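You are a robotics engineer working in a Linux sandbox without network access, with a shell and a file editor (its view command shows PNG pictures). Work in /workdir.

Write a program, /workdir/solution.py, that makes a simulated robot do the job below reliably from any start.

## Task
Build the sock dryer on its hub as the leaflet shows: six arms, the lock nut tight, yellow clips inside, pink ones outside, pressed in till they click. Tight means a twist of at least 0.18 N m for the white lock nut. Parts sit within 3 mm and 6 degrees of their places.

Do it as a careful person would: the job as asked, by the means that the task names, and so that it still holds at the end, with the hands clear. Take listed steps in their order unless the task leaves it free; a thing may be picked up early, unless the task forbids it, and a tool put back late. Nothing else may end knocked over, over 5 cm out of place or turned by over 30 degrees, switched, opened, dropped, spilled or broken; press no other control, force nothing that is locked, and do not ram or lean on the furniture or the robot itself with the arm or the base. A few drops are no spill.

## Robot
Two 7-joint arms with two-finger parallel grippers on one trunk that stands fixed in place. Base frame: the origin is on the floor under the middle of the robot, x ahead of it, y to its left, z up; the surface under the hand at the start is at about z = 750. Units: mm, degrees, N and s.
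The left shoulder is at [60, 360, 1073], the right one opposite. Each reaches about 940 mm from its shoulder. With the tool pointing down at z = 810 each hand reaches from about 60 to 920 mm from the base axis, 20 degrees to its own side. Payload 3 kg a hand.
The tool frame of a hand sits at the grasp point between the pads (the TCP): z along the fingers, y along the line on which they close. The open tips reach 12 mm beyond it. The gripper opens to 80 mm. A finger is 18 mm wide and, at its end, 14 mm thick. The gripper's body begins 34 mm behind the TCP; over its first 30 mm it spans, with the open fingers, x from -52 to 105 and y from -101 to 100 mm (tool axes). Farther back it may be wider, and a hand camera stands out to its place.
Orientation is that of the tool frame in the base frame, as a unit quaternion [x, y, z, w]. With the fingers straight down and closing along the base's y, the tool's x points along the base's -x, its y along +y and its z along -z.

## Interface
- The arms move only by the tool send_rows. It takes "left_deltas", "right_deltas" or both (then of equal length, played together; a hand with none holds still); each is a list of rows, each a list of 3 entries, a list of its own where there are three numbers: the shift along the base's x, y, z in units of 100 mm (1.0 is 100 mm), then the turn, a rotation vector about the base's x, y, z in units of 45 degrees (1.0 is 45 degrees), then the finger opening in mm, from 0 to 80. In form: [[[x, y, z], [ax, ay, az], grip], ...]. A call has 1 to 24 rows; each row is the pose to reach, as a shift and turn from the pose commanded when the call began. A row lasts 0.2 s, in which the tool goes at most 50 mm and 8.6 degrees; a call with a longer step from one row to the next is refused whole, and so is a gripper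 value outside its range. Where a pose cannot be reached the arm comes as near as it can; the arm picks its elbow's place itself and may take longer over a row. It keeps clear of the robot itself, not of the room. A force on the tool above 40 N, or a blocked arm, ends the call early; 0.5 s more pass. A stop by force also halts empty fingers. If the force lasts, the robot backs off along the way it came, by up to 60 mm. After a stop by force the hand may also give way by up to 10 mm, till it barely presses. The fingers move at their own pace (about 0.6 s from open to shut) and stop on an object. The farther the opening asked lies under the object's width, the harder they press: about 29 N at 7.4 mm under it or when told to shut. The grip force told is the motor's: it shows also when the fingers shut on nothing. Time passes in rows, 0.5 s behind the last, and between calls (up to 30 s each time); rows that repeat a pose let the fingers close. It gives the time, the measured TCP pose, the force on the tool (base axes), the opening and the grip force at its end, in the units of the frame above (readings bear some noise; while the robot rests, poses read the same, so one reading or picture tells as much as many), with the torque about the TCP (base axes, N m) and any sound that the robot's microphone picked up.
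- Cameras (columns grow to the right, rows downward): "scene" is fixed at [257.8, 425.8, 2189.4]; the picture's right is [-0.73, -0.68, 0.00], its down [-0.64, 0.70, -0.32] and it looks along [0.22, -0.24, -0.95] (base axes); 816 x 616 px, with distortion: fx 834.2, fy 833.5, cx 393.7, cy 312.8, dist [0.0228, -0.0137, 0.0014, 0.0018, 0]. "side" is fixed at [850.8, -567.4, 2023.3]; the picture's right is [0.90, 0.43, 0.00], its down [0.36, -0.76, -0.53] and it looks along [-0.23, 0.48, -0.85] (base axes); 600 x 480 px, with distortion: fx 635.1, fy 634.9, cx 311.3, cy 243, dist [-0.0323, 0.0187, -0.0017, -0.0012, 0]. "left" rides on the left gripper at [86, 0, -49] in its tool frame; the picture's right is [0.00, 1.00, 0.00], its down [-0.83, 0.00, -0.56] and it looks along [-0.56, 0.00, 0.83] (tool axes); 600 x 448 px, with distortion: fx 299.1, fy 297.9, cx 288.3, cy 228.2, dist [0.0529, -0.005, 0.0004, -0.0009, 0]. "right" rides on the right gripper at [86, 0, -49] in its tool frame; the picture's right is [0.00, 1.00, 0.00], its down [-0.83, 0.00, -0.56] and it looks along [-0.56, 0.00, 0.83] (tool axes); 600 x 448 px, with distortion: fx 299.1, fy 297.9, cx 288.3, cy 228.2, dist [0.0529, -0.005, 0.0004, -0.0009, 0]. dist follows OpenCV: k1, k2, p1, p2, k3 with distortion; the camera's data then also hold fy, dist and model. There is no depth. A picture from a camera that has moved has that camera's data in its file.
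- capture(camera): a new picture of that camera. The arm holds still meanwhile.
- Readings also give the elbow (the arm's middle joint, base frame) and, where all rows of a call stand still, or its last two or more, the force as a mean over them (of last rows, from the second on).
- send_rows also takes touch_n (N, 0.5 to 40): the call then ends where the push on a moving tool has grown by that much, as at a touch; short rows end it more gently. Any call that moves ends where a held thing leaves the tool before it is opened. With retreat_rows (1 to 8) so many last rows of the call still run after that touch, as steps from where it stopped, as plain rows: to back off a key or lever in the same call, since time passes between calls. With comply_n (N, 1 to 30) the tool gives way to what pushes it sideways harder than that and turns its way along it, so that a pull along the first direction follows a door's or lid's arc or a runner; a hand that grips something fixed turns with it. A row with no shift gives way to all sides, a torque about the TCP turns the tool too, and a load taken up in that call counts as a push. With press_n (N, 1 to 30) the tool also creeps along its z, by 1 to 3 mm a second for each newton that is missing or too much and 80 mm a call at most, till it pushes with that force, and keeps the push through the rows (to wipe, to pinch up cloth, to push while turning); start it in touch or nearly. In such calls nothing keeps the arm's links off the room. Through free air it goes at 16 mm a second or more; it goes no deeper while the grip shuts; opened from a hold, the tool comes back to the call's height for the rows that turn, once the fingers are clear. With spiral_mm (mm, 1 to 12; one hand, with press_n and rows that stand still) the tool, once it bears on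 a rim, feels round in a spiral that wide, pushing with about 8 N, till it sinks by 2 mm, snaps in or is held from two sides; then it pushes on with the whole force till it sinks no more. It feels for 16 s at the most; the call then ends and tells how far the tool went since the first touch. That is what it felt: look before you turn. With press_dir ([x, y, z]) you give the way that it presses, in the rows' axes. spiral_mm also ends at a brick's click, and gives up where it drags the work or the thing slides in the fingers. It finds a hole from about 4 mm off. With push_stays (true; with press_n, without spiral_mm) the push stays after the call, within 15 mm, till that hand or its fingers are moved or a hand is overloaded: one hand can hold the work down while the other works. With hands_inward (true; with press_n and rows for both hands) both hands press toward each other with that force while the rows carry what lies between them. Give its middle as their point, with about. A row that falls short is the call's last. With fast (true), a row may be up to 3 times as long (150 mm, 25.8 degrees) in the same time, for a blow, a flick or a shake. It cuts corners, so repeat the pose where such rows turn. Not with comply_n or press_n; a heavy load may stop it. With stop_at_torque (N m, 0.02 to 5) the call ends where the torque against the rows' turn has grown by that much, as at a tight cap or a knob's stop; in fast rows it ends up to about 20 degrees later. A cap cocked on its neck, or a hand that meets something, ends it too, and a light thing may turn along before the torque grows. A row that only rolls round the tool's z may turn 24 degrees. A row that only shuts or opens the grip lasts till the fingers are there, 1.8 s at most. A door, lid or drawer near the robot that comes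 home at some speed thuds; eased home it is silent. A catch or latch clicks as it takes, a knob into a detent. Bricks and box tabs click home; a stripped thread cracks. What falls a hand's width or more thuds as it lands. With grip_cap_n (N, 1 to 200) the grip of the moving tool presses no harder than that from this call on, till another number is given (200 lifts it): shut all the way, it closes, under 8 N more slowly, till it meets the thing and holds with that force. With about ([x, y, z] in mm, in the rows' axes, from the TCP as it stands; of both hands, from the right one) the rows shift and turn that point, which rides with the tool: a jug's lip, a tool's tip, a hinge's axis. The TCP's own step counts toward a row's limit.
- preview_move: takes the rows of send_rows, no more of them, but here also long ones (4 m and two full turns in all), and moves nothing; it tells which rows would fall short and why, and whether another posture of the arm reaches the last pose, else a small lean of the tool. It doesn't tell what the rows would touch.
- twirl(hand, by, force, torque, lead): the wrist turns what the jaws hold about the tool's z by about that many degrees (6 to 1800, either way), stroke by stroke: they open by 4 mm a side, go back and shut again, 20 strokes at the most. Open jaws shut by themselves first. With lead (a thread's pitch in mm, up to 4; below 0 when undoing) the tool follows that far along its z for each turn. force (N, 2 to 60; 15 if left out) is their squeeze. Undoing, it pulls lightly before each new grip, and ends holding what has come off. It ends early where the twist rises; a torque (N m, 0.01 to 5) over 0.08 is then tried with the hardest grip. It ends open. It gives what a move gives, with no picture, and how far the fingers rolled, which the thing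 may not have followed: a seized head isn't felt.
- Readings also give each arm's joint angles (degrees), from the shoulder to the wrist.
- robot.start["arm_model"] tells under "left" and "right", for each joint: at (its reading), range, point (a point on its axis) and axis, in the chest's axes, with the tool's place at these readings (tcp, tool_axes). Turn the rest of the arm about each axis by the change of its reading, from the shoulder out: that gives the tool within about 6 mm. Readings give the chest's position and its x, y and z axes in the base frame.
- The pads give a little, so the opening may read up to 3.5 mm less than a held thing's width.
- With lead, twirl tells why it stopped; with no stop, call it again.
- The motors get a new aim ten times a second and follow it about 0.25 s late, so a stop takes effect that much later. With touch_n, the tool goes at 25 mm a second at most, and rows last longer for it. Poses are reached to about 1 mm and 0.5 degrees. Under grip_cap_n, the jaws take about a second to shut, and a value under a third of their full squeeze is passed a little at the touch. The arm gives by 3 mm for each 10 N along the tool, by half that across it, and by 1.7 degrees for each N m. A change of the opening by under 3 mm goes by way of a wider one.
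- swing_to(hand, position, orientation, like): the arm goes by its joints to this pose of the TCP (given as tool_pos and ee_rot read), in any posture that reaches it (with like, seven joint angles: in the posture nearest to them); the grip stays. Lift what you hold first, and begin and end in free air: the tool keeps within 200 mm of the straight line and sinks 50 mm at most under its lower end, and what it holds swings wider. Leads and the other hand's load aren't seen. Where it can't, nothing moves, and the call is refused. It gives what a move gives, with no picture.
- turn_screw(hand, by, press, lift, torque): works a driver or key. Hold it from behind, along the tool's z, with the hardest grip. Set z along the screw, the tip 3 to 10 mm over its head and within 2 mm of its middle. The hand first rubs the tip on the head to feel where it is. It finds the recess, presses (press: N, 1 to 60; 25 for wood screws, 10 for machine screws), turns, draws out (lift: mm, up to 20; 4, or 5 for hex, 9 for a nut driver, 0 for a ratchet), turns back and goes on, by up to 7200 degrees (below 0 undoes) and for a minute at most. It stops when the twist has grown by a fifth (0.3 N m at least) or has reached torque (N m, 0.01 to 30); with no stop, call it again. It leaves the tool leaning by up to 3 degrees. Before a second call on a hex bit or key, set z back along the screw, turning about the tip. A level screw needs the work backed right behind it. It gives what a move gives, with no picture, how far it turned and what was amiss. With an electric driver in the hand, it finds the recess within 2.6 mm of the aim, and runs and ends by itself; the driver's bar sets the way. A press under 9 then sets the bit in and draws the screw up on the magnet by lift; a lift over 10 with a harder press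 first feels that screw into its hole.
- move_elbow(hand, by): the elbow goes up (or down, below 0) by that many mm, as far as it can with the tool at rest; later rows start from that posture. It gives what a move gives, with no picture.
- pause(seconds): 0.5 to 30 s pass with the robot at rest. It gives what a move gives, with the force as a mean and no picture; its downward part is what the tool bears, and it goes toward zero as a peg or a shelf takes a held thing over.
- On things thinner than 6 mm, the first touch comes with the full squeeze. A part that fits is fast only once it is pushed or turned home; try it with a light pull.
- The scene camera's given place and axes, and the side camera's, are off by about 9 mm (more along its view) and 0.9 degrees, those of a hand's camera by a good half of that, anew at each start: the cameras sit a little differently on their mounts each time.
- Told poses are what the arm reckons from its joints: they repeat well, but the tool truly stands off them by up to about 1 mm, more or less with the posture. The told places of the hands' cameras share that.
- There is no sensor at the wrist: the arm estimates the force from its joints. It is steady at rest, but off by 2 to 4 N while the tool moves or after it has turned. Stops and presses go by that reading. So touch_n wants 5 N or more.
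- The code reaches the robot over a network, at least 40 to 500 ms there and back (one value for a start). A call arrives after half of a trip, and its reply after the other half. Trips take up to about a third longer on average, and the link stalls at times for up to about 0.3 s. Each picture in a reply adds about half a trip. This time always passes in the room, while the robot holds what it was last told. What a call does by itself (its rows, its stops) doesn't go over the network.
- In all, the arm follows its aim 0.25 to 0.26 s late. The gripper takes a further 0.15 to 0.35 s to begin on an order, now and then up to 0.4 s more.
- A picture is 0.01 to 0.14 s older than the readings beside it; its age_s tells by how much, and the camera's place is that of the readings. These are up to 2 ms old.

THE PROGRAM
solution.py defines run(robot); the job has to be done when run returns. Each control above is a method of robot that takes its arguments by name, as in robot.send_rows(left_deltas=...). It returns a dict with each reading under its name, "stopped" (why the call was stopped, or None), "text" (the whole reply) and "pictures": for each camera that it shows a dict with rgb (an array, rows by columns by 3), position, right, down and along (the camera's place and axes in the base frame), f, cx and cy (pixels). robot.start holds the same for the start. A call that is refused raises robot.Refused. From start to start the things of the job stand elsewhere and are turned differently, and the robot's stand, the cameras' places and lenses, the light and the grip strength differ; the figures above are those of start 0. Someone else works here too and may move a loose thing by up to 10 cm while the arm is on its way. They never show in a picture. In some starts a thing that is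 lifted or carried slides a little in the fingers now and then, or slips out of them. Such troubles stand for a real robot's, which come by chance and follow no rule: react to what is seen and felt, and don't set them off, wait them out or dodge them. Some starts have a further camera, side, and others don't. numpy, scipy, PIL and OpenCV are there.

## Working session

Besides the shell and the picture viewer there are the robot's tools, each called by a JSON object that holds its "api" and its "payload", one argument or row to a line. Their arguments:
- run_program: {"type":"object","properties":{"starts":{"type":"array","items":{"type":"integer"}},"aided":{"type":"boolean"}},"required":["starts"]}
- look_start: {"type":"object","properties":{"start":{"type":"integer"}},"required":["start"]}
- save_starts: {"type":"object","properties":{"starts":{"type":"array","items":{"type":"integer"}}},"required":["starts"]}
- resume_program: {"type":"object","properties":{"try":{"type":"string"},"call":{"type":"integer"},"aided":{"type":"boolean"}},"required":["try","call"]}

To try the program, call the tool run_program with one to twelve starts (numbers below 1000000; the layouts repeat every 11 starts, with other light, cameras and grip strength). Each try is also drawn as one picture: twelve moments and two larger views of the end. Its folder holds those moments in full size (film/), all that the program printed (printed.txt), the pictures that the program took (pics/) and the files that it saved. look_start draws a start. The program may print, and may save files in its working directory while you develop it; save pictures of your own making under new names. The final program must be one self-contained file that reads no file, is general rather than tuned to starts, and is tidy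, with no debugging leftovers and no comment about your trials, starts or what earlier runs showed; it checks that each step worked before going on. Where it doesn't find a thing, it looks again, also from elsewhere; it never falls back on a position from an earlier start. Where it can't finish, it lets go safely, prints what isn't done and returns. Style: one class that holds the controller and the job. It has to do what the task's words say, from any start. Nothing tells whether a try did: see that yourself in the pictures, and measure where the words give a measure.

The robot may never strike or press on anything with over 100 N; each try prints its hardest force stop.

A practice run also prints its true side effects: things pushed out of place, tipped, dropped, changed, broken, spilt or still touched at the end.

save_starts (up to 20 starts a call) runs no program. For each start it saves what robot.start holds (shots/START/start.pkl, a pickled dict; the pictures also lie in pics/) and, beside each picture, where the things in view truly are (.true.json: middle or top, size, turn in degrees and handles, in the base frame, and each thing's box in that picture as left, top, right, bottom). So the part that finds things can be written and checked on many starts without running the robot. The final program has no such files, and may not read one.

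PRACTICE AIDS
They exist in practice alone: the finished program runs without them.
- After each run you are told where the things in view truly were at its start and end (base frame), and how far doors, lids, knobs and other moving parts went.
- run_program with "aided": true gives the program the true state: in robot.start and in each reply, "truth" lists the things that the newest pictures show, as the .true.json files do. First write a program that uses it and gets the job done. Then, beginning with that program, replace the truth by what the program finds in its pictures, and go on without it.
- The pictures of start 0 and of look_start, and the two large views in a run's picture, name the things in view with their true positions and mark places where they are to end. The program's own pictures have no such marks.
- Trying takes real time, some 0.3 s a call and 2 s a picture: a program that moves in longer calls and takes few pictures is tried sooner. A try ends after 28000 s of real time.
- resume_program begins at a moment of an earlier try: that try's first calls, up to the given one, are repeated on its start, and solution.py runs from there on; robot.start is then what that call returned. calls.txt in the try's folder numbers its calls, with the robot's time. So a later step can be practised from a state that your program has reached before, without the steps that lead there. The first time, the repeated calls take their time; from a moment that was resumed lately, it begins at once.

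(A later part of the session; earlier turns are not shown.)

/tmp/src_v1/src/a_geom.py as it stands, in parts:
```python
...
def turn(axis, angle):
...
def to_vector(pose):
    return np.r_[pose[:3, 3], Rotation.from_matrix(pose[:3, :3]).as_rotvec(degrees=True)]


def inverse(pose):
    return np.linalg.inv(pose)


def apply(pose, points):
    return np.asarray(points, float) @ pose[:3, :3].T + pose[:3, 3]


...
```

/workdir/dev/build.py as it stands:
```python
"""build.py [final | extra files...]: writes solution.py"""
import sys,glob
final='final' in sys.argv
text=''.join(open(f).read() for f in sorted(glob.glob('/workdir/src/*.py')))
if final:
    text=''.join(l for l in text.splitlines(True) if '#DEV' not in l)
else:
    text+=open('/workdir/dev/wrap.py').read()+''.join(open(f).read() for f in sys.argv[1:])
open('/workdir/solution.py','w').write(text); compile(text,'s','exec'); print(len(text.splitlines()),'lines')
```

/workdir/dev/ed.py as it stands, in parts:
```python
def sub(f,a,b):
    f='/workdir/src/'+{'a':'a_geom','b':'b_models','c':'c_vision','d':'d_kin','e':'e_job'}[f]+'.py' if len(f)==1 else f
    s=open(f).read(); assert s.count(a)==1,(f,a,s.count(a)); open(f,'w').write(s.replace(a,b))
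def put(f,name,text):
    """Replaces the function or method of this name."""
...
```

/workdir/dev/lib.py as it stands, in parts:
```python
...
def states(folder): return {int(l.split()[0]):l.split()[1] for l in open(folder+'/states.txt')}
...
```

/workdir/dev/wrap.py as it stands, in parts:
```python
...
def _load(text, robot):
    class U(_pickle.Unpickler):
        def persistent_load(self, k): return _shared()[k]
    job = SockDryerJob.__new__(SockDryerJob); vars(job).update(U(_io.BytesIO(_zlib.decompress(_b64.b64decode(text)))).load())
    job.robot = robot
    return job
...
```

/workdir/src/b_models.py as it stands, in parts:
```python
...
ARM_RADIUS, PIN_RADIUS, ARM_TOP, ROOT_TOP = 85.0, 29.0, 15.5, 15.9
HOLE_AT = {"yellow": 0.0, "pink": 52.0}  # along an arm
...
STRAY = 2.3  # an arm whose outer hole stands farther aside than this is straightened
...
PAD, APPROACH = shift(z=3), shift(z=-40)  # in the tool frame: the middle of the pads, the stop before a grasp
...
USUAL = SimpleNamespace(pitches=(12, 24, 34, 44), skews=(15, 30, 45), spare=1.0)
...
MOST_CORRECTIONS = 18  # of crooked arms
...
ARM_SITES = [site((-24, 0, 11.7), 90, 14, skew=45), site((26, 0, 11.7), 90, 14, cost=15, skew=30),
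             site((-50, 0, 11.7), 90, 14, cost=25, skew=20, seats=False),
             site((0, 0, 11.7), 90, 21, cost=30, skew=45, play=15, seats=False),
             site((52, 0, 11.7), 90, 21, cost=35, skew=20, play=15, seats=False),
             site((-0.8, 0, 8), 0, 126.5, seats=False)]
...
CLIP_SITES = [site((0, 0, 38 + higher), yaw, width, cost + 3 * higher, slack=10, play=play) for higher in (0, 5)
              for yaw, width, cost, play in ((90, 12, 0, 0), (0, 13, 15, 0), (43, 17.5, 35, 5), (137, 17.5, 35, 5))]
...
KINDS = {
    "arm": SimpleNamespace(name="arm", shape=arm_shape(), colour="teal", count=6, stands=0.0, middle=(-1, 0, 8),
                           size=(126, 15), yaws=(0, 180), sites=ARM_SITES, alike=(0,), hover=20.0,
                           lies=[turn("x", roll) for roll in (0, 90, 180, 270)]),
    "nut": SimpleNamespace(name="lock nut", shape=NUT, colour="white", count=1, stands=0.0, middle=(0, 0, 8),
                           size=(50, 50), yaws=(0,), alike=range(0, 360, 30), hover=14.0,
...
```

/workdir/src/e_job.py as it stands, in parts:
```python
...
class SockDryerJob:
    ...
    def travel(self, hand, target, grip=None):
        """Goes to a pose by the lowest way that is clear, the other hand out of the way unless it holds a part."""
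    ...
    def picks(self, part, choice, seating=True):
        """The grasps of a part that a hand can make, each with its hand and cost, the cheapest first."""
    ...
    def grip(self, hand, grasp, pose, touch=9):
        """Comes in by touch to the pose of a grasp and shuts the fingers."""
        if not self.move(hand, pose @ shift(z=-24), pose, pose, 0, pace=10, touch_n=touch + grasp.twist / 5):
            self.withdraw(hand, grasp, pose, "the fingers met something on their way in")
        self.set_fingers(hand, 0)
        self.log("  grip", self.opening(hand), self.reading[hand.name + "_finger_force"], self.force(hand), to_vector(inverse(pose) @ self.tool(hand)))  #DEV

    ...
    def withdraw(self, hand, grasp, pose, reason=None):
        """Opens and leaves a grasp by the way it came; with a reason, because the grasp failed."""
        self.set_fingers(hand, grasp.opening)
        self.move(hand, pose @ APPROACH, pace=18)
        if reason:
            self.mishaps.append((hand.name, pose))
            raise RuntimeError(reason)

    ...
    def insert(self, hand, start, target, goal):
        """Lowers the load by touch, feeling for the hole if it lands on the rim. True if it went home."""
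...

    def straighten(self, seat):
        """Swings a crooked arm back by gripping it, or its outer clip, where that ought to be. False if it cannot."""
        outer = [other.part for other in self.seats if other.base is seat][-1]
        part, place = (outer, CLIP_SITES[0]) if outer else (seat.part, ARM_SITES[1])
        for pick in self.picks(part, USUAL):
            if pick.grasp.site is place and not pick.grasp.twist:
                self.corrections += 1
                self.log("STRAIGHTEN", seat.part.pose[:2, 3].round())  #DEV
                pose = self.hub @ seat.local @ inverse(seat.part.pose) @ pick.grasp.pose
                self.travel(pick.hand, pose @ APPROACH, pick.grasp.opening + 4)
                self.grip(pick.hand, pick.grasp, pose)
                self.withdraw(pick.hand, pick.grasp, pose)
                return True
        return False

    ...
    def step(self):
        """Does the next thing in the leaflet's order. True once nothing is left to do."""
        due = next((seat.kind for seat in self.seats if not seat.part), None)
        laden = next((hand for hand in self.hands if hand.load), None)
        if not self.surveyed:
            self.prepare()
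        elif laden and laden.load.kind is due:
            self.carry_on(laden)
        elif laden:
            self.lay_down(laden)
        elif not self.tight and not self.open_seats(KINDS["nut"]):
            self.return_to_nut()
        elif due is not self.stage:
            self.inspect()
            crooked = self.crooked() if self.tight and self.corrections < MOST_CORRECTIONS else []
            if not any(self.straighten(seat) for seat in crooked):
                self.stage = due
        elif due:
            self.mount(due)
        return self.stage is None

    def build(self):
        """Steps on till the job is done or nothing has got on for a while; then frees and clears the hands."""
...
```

```bash
cd /workdir && cut -c1-200 dev/x_state.py; cat dev/x_twist.py | head -30; cat dev/ed.py; grep -l x_state dev/*; grep -n -B3 -A8 "def swung" src/*.py; grep -n -A12 "def make_seats" src/*.py
```

```text
_STATE = "eJzlvQk8Fd8bP05IShvakbRpk53CzFBStkpJKFxcy7VzLSlcIdutlKtESZRQifZyzUzatUcplaWirNdalPjdmblXffpU1yc+v8//9//el9dlnnmf5zznec55zzPnnBk0wUSJaD78E8yQowv7kEkOLh5ODPzAl+rp5UV2YJjQBankQCpj4ygBPj6qizvZxn

def _run(robot):
    job = _load(_STATE, robot); job.reading = robot.start
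    for h in job.hands: job.take_stock(h); h.parked = True
    nut = next(s.part for s in job.seats if s.kind is KINDS['nut'])
    best = None
    for hand in job.hands:
        poses = [job.hub @ shift(z=15.3 + 21) @ turn('z', a) @ DOWN for a in range(0, 360, 60)]
        j, ok = postures(hand.chain, poses)
        for k in np.flatnonzero(ok):
            c = abs(j[k, 6] + 30)
            if best is None or c < best[0]: best = c, hand, poses[k]
    _, hand, pose = best; n = hand.name
    job.travel(hand, shift(z=70) @ pose, 54); job.snap(hand); job.move(hand, pose, pose, pace=10, touch_n=8)
    job.move(hand, pose, pose); job.log('open', job.reading[n + '_wrist_torque']); job.see_nut(job.snap(hand), nut)
    for sense, steps in ((1, (1, 2, 3, 4, 5, 6, 8)), (-1, (1, 2, 3, 4, 5, 6, 8, 10, 12, 15, 18))):
        job.move(hand, pose, pose); job.set_fingers(hand, 0); job.move(hand, pose, pose, pose)
        job.log('shut', job.reading[n + '_wrist_torque'], job.opening(hand), job.reading[n + '_finger_force'])
        for d in steps:
            job.move(hand, *[pose @ turn('z', sense * d)] * 4)
            job.log('turn', sense * d, to_vector(inverse(pose) @ job.tool(hand))[5], job.reading[n + '_wrist_torque'], job.force(hand), job.opening(hand), job.heard[-10:])
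        job.set_fingers(hand, 54); job.move(hand, hand.aim, hand.aim, hand.aim); job.log('open', job.reading[n + '_wrist_torque'])
        job.move(hand, pose, pose); job.log('back', job.reading[n + '_wrist_torque']); job.see_nut(job.snap(hand), nut)
    job.move(hand, shift(z=70) @ hand.aim, pace=18)
def sub(f,a,b):
    f='/workdir/src/'+{'a':'a_geom','b':'b_models','c':'c_vision','d':'d_kin','e':'e_job'}[f]+'.py' if len(f)==1 else f
    s=open(f).read(); assert s.count(a)==1,(f,a,s.count(a)); open(f,'w').write(s.replace(a,b))
def put(f,name,text):
    """Replaces the function or method of this name."""
    import ast
    f='/workdir/src/'+{'a':'a_geom','b':'b_models','c':'c_vision','d':'d_kin','e':'e_job'}[f]+'.py'
    s=open(f).read(); L=s.splitlines(True)
    n=[x for x in ast.walk(ast.parse(s)) if isinstance(x,ast.FunctionDef) and x.name==name]; assert len(n)==1,(name,len(n)); n=n[0]
    a=min([n.lineno]+[d.lineno for d in n.decorator_list])-1; b=n.end_lineno
    if not text.strip():
        while b<len(L) and not L[b].strip(): b+=1
        open(f,'w').write(''.join(L[:a]+L[b:]).rstrip('\n')+'\n')
    else: open(f,'w').write(''.join(L[:a])+text.strip('\n')+'\n'+''.join(L[b:]))
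src/b_models.py-143-    return arms + [seat("nut", shift(z=STUD_TOP))] + clips
src/b_models.py-144-
src/b_models.py-145-
src/b_models.py:146:def swung(pose, angle):
src/b_models.py-147-    """An arm's pose, turned about its pin."""
src/b_models.py-148-    return pose @ shift(PIN_RADIUS - ARM_RADIUS) @ turn("z", angle) @ shift(ARM_RADIUS - PIN_RADIUS)
src/b_models.py:136:def make_seats():
src/b_models.py-137-    """The places of the parts in the leaflet's order, each relative to the hub or to the arm on another seat."""
src/b_models.py-138-    def seat(name, local, base=None):
src/b_models.py-139-        return SimpleNamespace(kind=KINDS[name], local=local, base=base, part=None, final=True, cost=0.0)
src/b_models.py-140-
src/b_models.py-141-    arms = [seat("arm", turn("z", angle) @ shift(ARM_RADIUS)) for angle in range(0, 360, 60)]
src/b_models.py-142-    clips = [seat(name, shift(along, 0, ARM_TOP), arm) for name, along in HOLE_AT.items() for arm in arms]
src/b_models.py-143-    return arms + [seat("nut", shift(z=STUD_TOP))] + clips
src/b_models.py-144-
src/b_models.py-145-
src/b_models.py-146-def swung(pose, angle):
src/b_models.py-147-    """An arm's pose, turned about its pin."""
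src/b_models.py-148-    return pose @ shift(PIN_RADIUS - ARM_RADIUS) @ turn("z", angle) @ shift(ARM_RADIUS - PIN_RADIUS)grep: dev/old: Is a directory
```

```bash
cd /workdir && cat > /tmp/e.py <<'EOF'
import sys; sys.path.insert(0,'/workdir/dev')
from ed import *
put('e','crooked','''
    def strays(self, hub):
        """The arms' seats, and how far the outer hole of each arm stands aside of its place on a hub at this pose."""
        seats = [seat for seat in self.seats if seat.kind is KINDS["arm"]]
        return seats, np.array([apply(inverse(hub @ seat.local) @ seat.part.pose, (HOLE_AT["pink"], 0, 0))[1]
                                for seat in seats])

    def crooked(self):
        """The seats whose arms have swung aside on their pins, the worst first."""
        seats, strays = self.strays(self.hub)
        return [seats[k] for k in np.argsort(-np.abs(strays)) if abs(strays[k]) > STRAY]
''')
put('e','straighten','''
    def swing_arm(self, seat, where):
        """Swings a mounted arm to a pose by gripping it, or its outer clip, where that ought to be. False if it cannot."""
        outer = [other.part for other in self.seats if other.base is seat][-1]
        part, place = (outer, CLIP_SITES[0]) if outer else (seat.part, ARM_SITES[1])
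        for pick in self.picks(part, USUAL):
            if pick.grasp.site is place and not pick.grasp.twist:
                self.corrections += 1
                self.log("STRAIGHTEN", seat.part.pose[:2, 3].round(), to_vector(inverse(seat.part.pose) @ where))  #DEV
                pose = where @ inverse(seat.part.pose) @ pick.grasp.pose
                self.travel(pick.hand, pose @ APPROACH, pick.grasp.opening + 4)
                self.grip(pick.hand, pick.grasp, pose)
                self.withdraw(pick.hand, pick.grasp, pose)
                return True
        return False

    def straighten(self, finished):
        """Swings back a crooked arm, or else the finished wheel if it has turned in its stand. True if it did."""
        if any(self.swing_arm(seat, self.hub @ seat.local) for seat in self.crooked()):
            return True
        seats, strays = self.strays(self.jig)
        common = (strays.max() + strays.min()) / 2
        self.log("  world", strays, "own", self.strays(self.hub)[1])  #DEV
        back = self.hub @ turn("z", -np.degrees(common / HOLE_AT["pink"])) @ inverse(self.hub)
        turned = finished and np.abs(strays).max() > STRAY and abs(common) > 1
        return turned and any(self.swing_arm(seats[k], back @ seats[k].part.pose) for k in np.argsort(-np.abs(strays)))
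''')
sub('e','''            crooked = self.crooked() if self.tight and self.corrections < MOST_CORRECTIONS else []
            if not any(self.straighten(seat) for seat in crooked):
''','''            if not (self.tight and self.corrections < MOST_CORRECTIONS and self.straighten(due is None)):
''')
sub('e','"""Swings a mounted arm to a pose by gripping it, or its outer clip, where that ought to be. False if it cannot."""','"""Swings an arm to a pose by gripping it, or its outer clip, where that is to be. False if it cannot."""')
EOF
python3 /tmp/e.py
cat > dev/mkstate.py <<'EOF'
"""mkstate.py RUN CALL: writes dev/x_go.py, which goes on from that checkpoint"""
import sys
S={int(l.split()[0]):l.split()[1] for l in open(sys.argv[1]+'/states.txt')}
open('/workdir/dev/x_go.py','w').write('''
def _run(robot):
    job = _load(%r, robot); job.reading = {**job.reading, **robot.start}
    job.build()
'''%S[int(sys.argv[2])])
EOF
python3 dev/mkstate.py runs/016_start44 287 && python3 dev/build.py dev/x_go.py
```

```text
2063 lines
```

{"api": "resume_program", "payload": {
  "try": "016_start44",
  "call": 287
}}

```text
start 44: the program ran to its end; ended at 1049 s after 48 calls; force stops 0; side effects: none; picture: runs/017_start44/film.png
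truly, at the start (base frame, mm): teal dryer arm middle [839.0, 180.0, 758.0], turned -88.0 degrees; teal dryer arm middle [680.0, 341.0, 758.0], turned -8.0 degrees; teal dryer arm middle [598.0, 502.0, 758.0], turned -49.0 degrees; teal dryer arm middle [816.0, 316.0, 758.0], turned -136.0 degrees; teal dryer arm middle [499.0, 417.0, 758.0], turned -69.0 degrees; teal dryer arm middle [828.0, 517.0, 758.0], turned 6.0 degrees; yellow swivel clip middle [546.0, -173.0, 788.0], turned -22.0 degrees; yellow swivel clip middle [540.0, -218.0, 788.0], turned -11.0 degrees; yellow swivel clip middle [535.0, -262.0, 788.0], turned 0.0 degrees; yellow swivel clip middle [592.0, -178.0, 788.0], turned -19.0 degrees; yellow swivel clip middle [586.0, -223.0, 788.0], turned -8.0 degrees; yellow swivel clip middle [581.0, -268.0, 788.0], turned 3.0 degrees; pink swivel clip middle [733.0, -62.0, 788.0], turned -21.0 degrees; pink swivel clip middle [729.0, -106.0, 788.0], turned -10.0 degrees; pink swivel clip middle [724.0, -151.0, 788.0], turned 1.0 degrees; pink swivel clip middle [779.0, -66.0, 788.0], turned -18.0 degrees
truly, at the end (base frame, mm): teal dryer arm middle [671.0, 184.0, 836.0], turned 89.0 degrees; teal dryer arm middle [742.0, 57.0, 836.0], turned -30.0 degrees; teal dryer arm middle [669.0, 16.0, 836.0], turned -90.0 degrees; teal dryer arm middle [598.0, 143.0, 836.0], turned 149.0 degrees; teal dryer arm middle [597.0, 59.0, 836.0], turned -151.0 degrees; teal dryer arm middle [743.0, 141.0, 836.0], turned 30.0 degrees; yellow swivel clip middle [743.0, 141.0, 867.0], turned 30.0 degrees; yellow swivel clip middle [597.0, 143.0, 867.0], turned -31.0 degrees; yellow swivel clip middle [596.0, 59.0, 867.0], turned 29.0 degrees; yellow swivel clip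 middle [743.0, 57.0, 867.0], turned -30.0 degrees; yellow swivel clip middle [671.0, 185.0, 867.0], turned 89.0 degrees; yellow swivel clip middle [669.0, 15.0, 867.0], turned 90.0 degrees; pink swivel clip middle [552.0, 170.0, 867.0], turned -31.0 degrees; pink swivel clip middle [671.0, 237.0, 867.0], turned -91.0 degrees; pink swivel clip middle [789.0, 167.0, 867.0], turned 30.0 degrees; pink swivel clip middle [788.0, 31.0, 867.0], turned -30.0 degrees
The sock dryer is built.
wall 134 cpu 12
```

```bash
cd /workdir && grep "world\|STRAI\|yaw\|grip" runs/017_start44/log.txt | cut -c1-200
```

```text
[2 950s]   yaw 0.86
[2 950s]   world [2.86 2.48 1.48 1.87 2.22 2.4 ] own [ 0.52  0.13 -0.57  0.13  0.46  0.34]
[2 950s] STRAIGHTEN [741. 144.] [-0.11 -3.51  0.   -0.   -0.   -2.39]
[6 965s]   grip 11.7 43.1 [-0.4  2.6  1. ] [-0.03 -0.83 -0.66  0.42 -0.24  0.47]
[10 970s]   yaw -1.36
[10 970s]   world [-3.66 -4.01 -4.24 -3.11 -2.26 -2.99] own [-0.04 -0.11 -0.7  -0.2   0.35 -0.03]
[10 970s] STRAIGHTEN [598. 145.] [-0.18  5.29  0.   -0.   -0.    3.58]
[16 982s]   yaw -0.84
[16 982s]   world [-2.29 -2.45 -2.64 -1.72 -1.39 -1.98] own [ 0.22 -0.21 -0.9  -0.22  0.38  0.28]
[16 982s] STRAIGHTEN [597. 144.] [-0.07  3.28  0.   -0.   -0.    2.22]
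[18 990s]   grip 11.7 42.6 [-1.4  0.3  0.2] [-0.64  0.09 -0.03  0.29  0.08  0.17]
[22 996s]   yaw 0.82
[22 996s]   world [2.02 1.61 2.   2.36 2.84 2.53] own [ 0.38 -0.11 -0.03  0.08  0.63  0.64]
[22 996s] STRAIGHTEN [671.  15.] [-0.1  -3.63  0.    0.   -0.   -2.45]
[25 1006s]   grip 11.7 42.6 [-0.6 -0.1  1.8] [-0.53  0.06 -0.26  0.01  0.32  0.06]
[29 1011s]   yaw -1.24
[29 1011s]   world [-3.28 -3.6  -2.88 -2.9  -3.26 -3.34] own [ 0.22 -0.47 -0.3  -0.5  -0.47 -0.01]
[29 1011s] STRAIGHTEN [672. 185.] [-0.14  5.29 -0.    0.    0.    3.57]
[35 1021s]   yaw -0.97
[35 1021s]   world [-2.17 -2.05 -1.68 -2.11 -2.35 -2.58] own [ 0.6   0.07 -0.03 -0.26  0.15  0.38]
[35 1021s] STRAIGHTEN [742.  56.] [-0.07  3.47  0.   -0.   -0.    2.35]
[37 1028s]   grip 11.7 43.0 [ 0.4  0.1 -0.3] [0.65 0.17 0.32 0.08 0.02 0.1 ]
[41 1033s]   yaw 0.4
[41 1033s]   world [1.65 0.65 0.22 0.29 1.14 3.43] own [ 0.36 -0.07 -0.15 -0.31 -0.04  1.91]
[41 1033s] STRAIGHTEN [744.  60.] [-0.08 -2.98  0.    0.   -0.   -2.01]
[43 1040s]   grip 11.7 43.0 [-0.7 -0.8 -0.3] [-0.08 -0.55  0.27  0.06 -0.14 -0.11]
[47 1045s]   yaw -0.87
[47 1045s]   world [-1.63 -1.84 -1.97 -2.29 -2.22 -1.75] own [ 0.32  0.07  0.08 -0.07  0.05  0.39]
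```

```bash
cd /workdir && cat > /tmp/e.py <<'EOF'
import sys; sys.path.insert(0,'/workdir/dev')
from ed import *
sub('e','-np.degrees(common / HOLE_AT["pink"]))','-np.degrees(common / (ARM_RADIUS + HOLE_AT["pink"])))')
EOF
python3 /tmp/e.py; python3 dev/build.py dev/x_go.py; sed -n 1,40p src/b_models.py
```

```text
2063 lines

# ---------------------------------------------------------------- the kit and the hand

TABLE_Z = 750.0
FREE_Z = TABLE_Z + 320  # a tool at this height clears everything on the bench
JIG_HEIGHT, JIG_RADIUS, JIG_THICKNESS = 78.0, 157.0, 12.0  # the round stand that carries the hub
STUD_TOP, THREAD_LEAD = 31.7, 2.5
NUT_TORQUE = 0.34  # N m; leaves room over 0.18 for the error of the wrist's estimate
NUT_DRAG = 1.2  # how far the nut swings the arms about their pins as it is screwed down
ARM_RADIUS, PIN_RADIUS, ARM_TOP, ROOT_TOP = 85.0, 29.0, 15.5, 15.9
HOLE_AT = {"yellow": 0.0, "pink": 52.0}  # along an arm
PEG_LENGTH, RACK_TOP = 9.0, 16.0
STRAY = 2.3  # an arm whose outer hole stands farther aside than this is straightened

HANDS = {"left": 1, "right": -1}
DOWN = turn("y", 180)
PAD, APPROACH = shift(z=3), shift(z=-40)  # in the tool frame: the middle of the pads, the stop before a grasp
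MEETING = shift(470, 0, TABLE_Z + JIG_HEIGHT + 210)  # where one hand passes a part to the other
LIMB_RADIUS = 62.0
SIGHT = 520.0  # how far a hand's camera makes out a part

# How far a fit may move a pose along and about three axes: freely, on a level, or within the play of a seat.
LOOSE, FLAT, SNUG = (12, 12, 12, 25, 25, 25), (8, 8, 0.01, 0.01, 0.01, 25), (0.8, 0.8, 0.01, 0.01, 0.01, 3)

# Ever wider choices of grasps; spare scales the margins kept to obstacles and to the ends of the joints.
PLAIN = SimpleNamespace(pitches=(12, 24), skews=(), spare=1.0)
USUAL = SimpleNamespace(pitches=(12, 24, 34, 44), skews=(15, 30, 45), spare=1.0)
TIGHT = SimpleNamespace(pitches=(6, 12, 18, 24, 30, 37, 44, 54, 64), skews=(10, 20, 30, 38, 45), spare=0.3)

DETOUR = 60.0  # what it costs a plan to set a part down on the way
PATIENCE = 14  # steps in a row that may pass without progress
MOST_CORRECTIONS = 18  # of crooked arms
SETBACKS = (RuntimeError, ValueError, cv2.error)  # a step that went wrong, or a picture that could not be read


def hub_shape(*stand):
    """The origin is on the top of the round stand; x runs along a slot."""
    outline = [(21.1, 2.0, 14.9), (41.5, 13.8, 14.9), (43.0, 8.0, 14.9)]
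    outline += [(x, y, z) for x, y in ((19.4, 2.8), (40.7, 15.1), (43.0, 8.0)) for z in (3.9, 11.2)]
    wedge = [(x, side * y, z) for x, y, z in outline for side in (1, -1)]
```

{"api": "resume_program", "payload": {
  "try": "016_start44",
  "call": 287
}}

```text
start 44: the program ran to its end; ended at 971 s after 10 calls; force stops 0; side effects: none; picture: runs/018_start44/film.png
truly, at the start (base frame, mm): teal dryer arm middle [839.0, 180.0, 758.0], turned -88.0 degrees; teal dryer arm middle [680.0, 341.0, 758.0], turned -8.0 degrees; teal dryer arm middle [598.0, 502.0, 758.0], turned -49.0 degrees; teal dryer arm middle [816.0, 316.0, 758.0], turned -136.0 degrees; teal dryer arm middle [499.0, 417.0, 758.0], turned -69.0 degrees; teal dryer arm middle [828.0, 517.0, 758.0], turned 6.0 degrees; yellow swivel clip middle [546.0, -173.0, 788.0], turned -22.0 degrees; yellow swivel clip middle [540.0, -218.0, 788.0], turned -11.0 degrees; yellow swivel clip middle [535.0, -262.0, 788.0], turned 0.0 degrees; yellow swivel clip middle [592.0, -178.0, 788.0], turned -19.0 degrees; yellow swivel clip middle [586.0, -223.0, 788.0], turned -8.0 degrees; yellow swivel clip middle [581.0, -268.0, 788.0], turned 3.0 degrees; pink swivel clip middle [733.0, -62.0, 788.0], turned -21.0 degrees; pink swivel clip middle [729.0, -106.0, 788.0], turned -10.0 degrees; pink swivel clip middle [724.0, -151.0, 788.0], turned 1.0 degrees; pink swivel clip middle [779.0, -66.0, 788.0], turned -18.0 degrees
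truly, at the end (base frame, mm): teal dryer arm middle [671.0, 184.0, 836.0], turned 90.0 degrees; teal dryer arm middle [743.0, 58.0, 836.0], turned -30.0 degrees; teal dryer arm middle [670.0, 16.0, 836.0], turned -90.0 degrees; teal dryer arm middle [598.0, 142.0, 836.0], turned 150.0 degrees; teal dryer arm middle [598.0, 58.0, 836.0], turned -150.0 degrees; teal dryer arm middle [743.0, 142.0, 836.0], turned 30.0 degrees; yellow swivel clip middle [744.0, 142.0, 867.0], turned 30.0 degrees; yellow swivel clip middle [598.0, 143.0, 867.0], turned -31.0 degrees; yellow swivel clip middle [597.0, 58.0, 867.0], turned 30.0 degrees; yellow swivel clip middle [744.0, 58.0, 867.0], turned -30.0 degrees; yellow swivel clip middle [671.0, 185.0, 867.0], turned 90.0 degrees; yellow swivel clip middle [670.0, 15.0, 867.0], turned 91.0 degrees; pink swivel clip middle [553.0, 169.0, 867.0], turned -31.0 degrees; pink swivel clip middle [671.0, 237.0, 867.0], turned -90.0 degrees; pink swivel clip middle [789.0, 168.0, 867.0], turned 30.0 degrees; pink swivel clip middle [789.0, 32.0, 867.0], turned -30.0 degrees
The sock dryer is built.
wall 32 cpu 3
```

```bash
cd /workdir && grep "world\|STRAI" runs/018_start44/log.txt | cut -c1-200; cp -r src dev/old/src_v4; python3 dev/build.py; df -h /workdir | tail -1; du -sh runs
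```

```text
[2 950s]   world [2.46 1.87 1.19 2.24 2.79 2.61] own [ 0.08 -0.31 -0.92 -0.    0.34  0.08]
[2 950s] STRAIGHTEN [672.  16.] [-0.01 -1.23 -0.    0.    0.   -0.83]
[8 964s]   world [-0.22 -1.17 -1.66 -0.28  0.75  0.25] own [ 0.5   0.04 -0.62  0.1   0.65  0.32]
2059 lines
/dev/vda        252G  7.4G   74G  10% /
4.4G	runs
```

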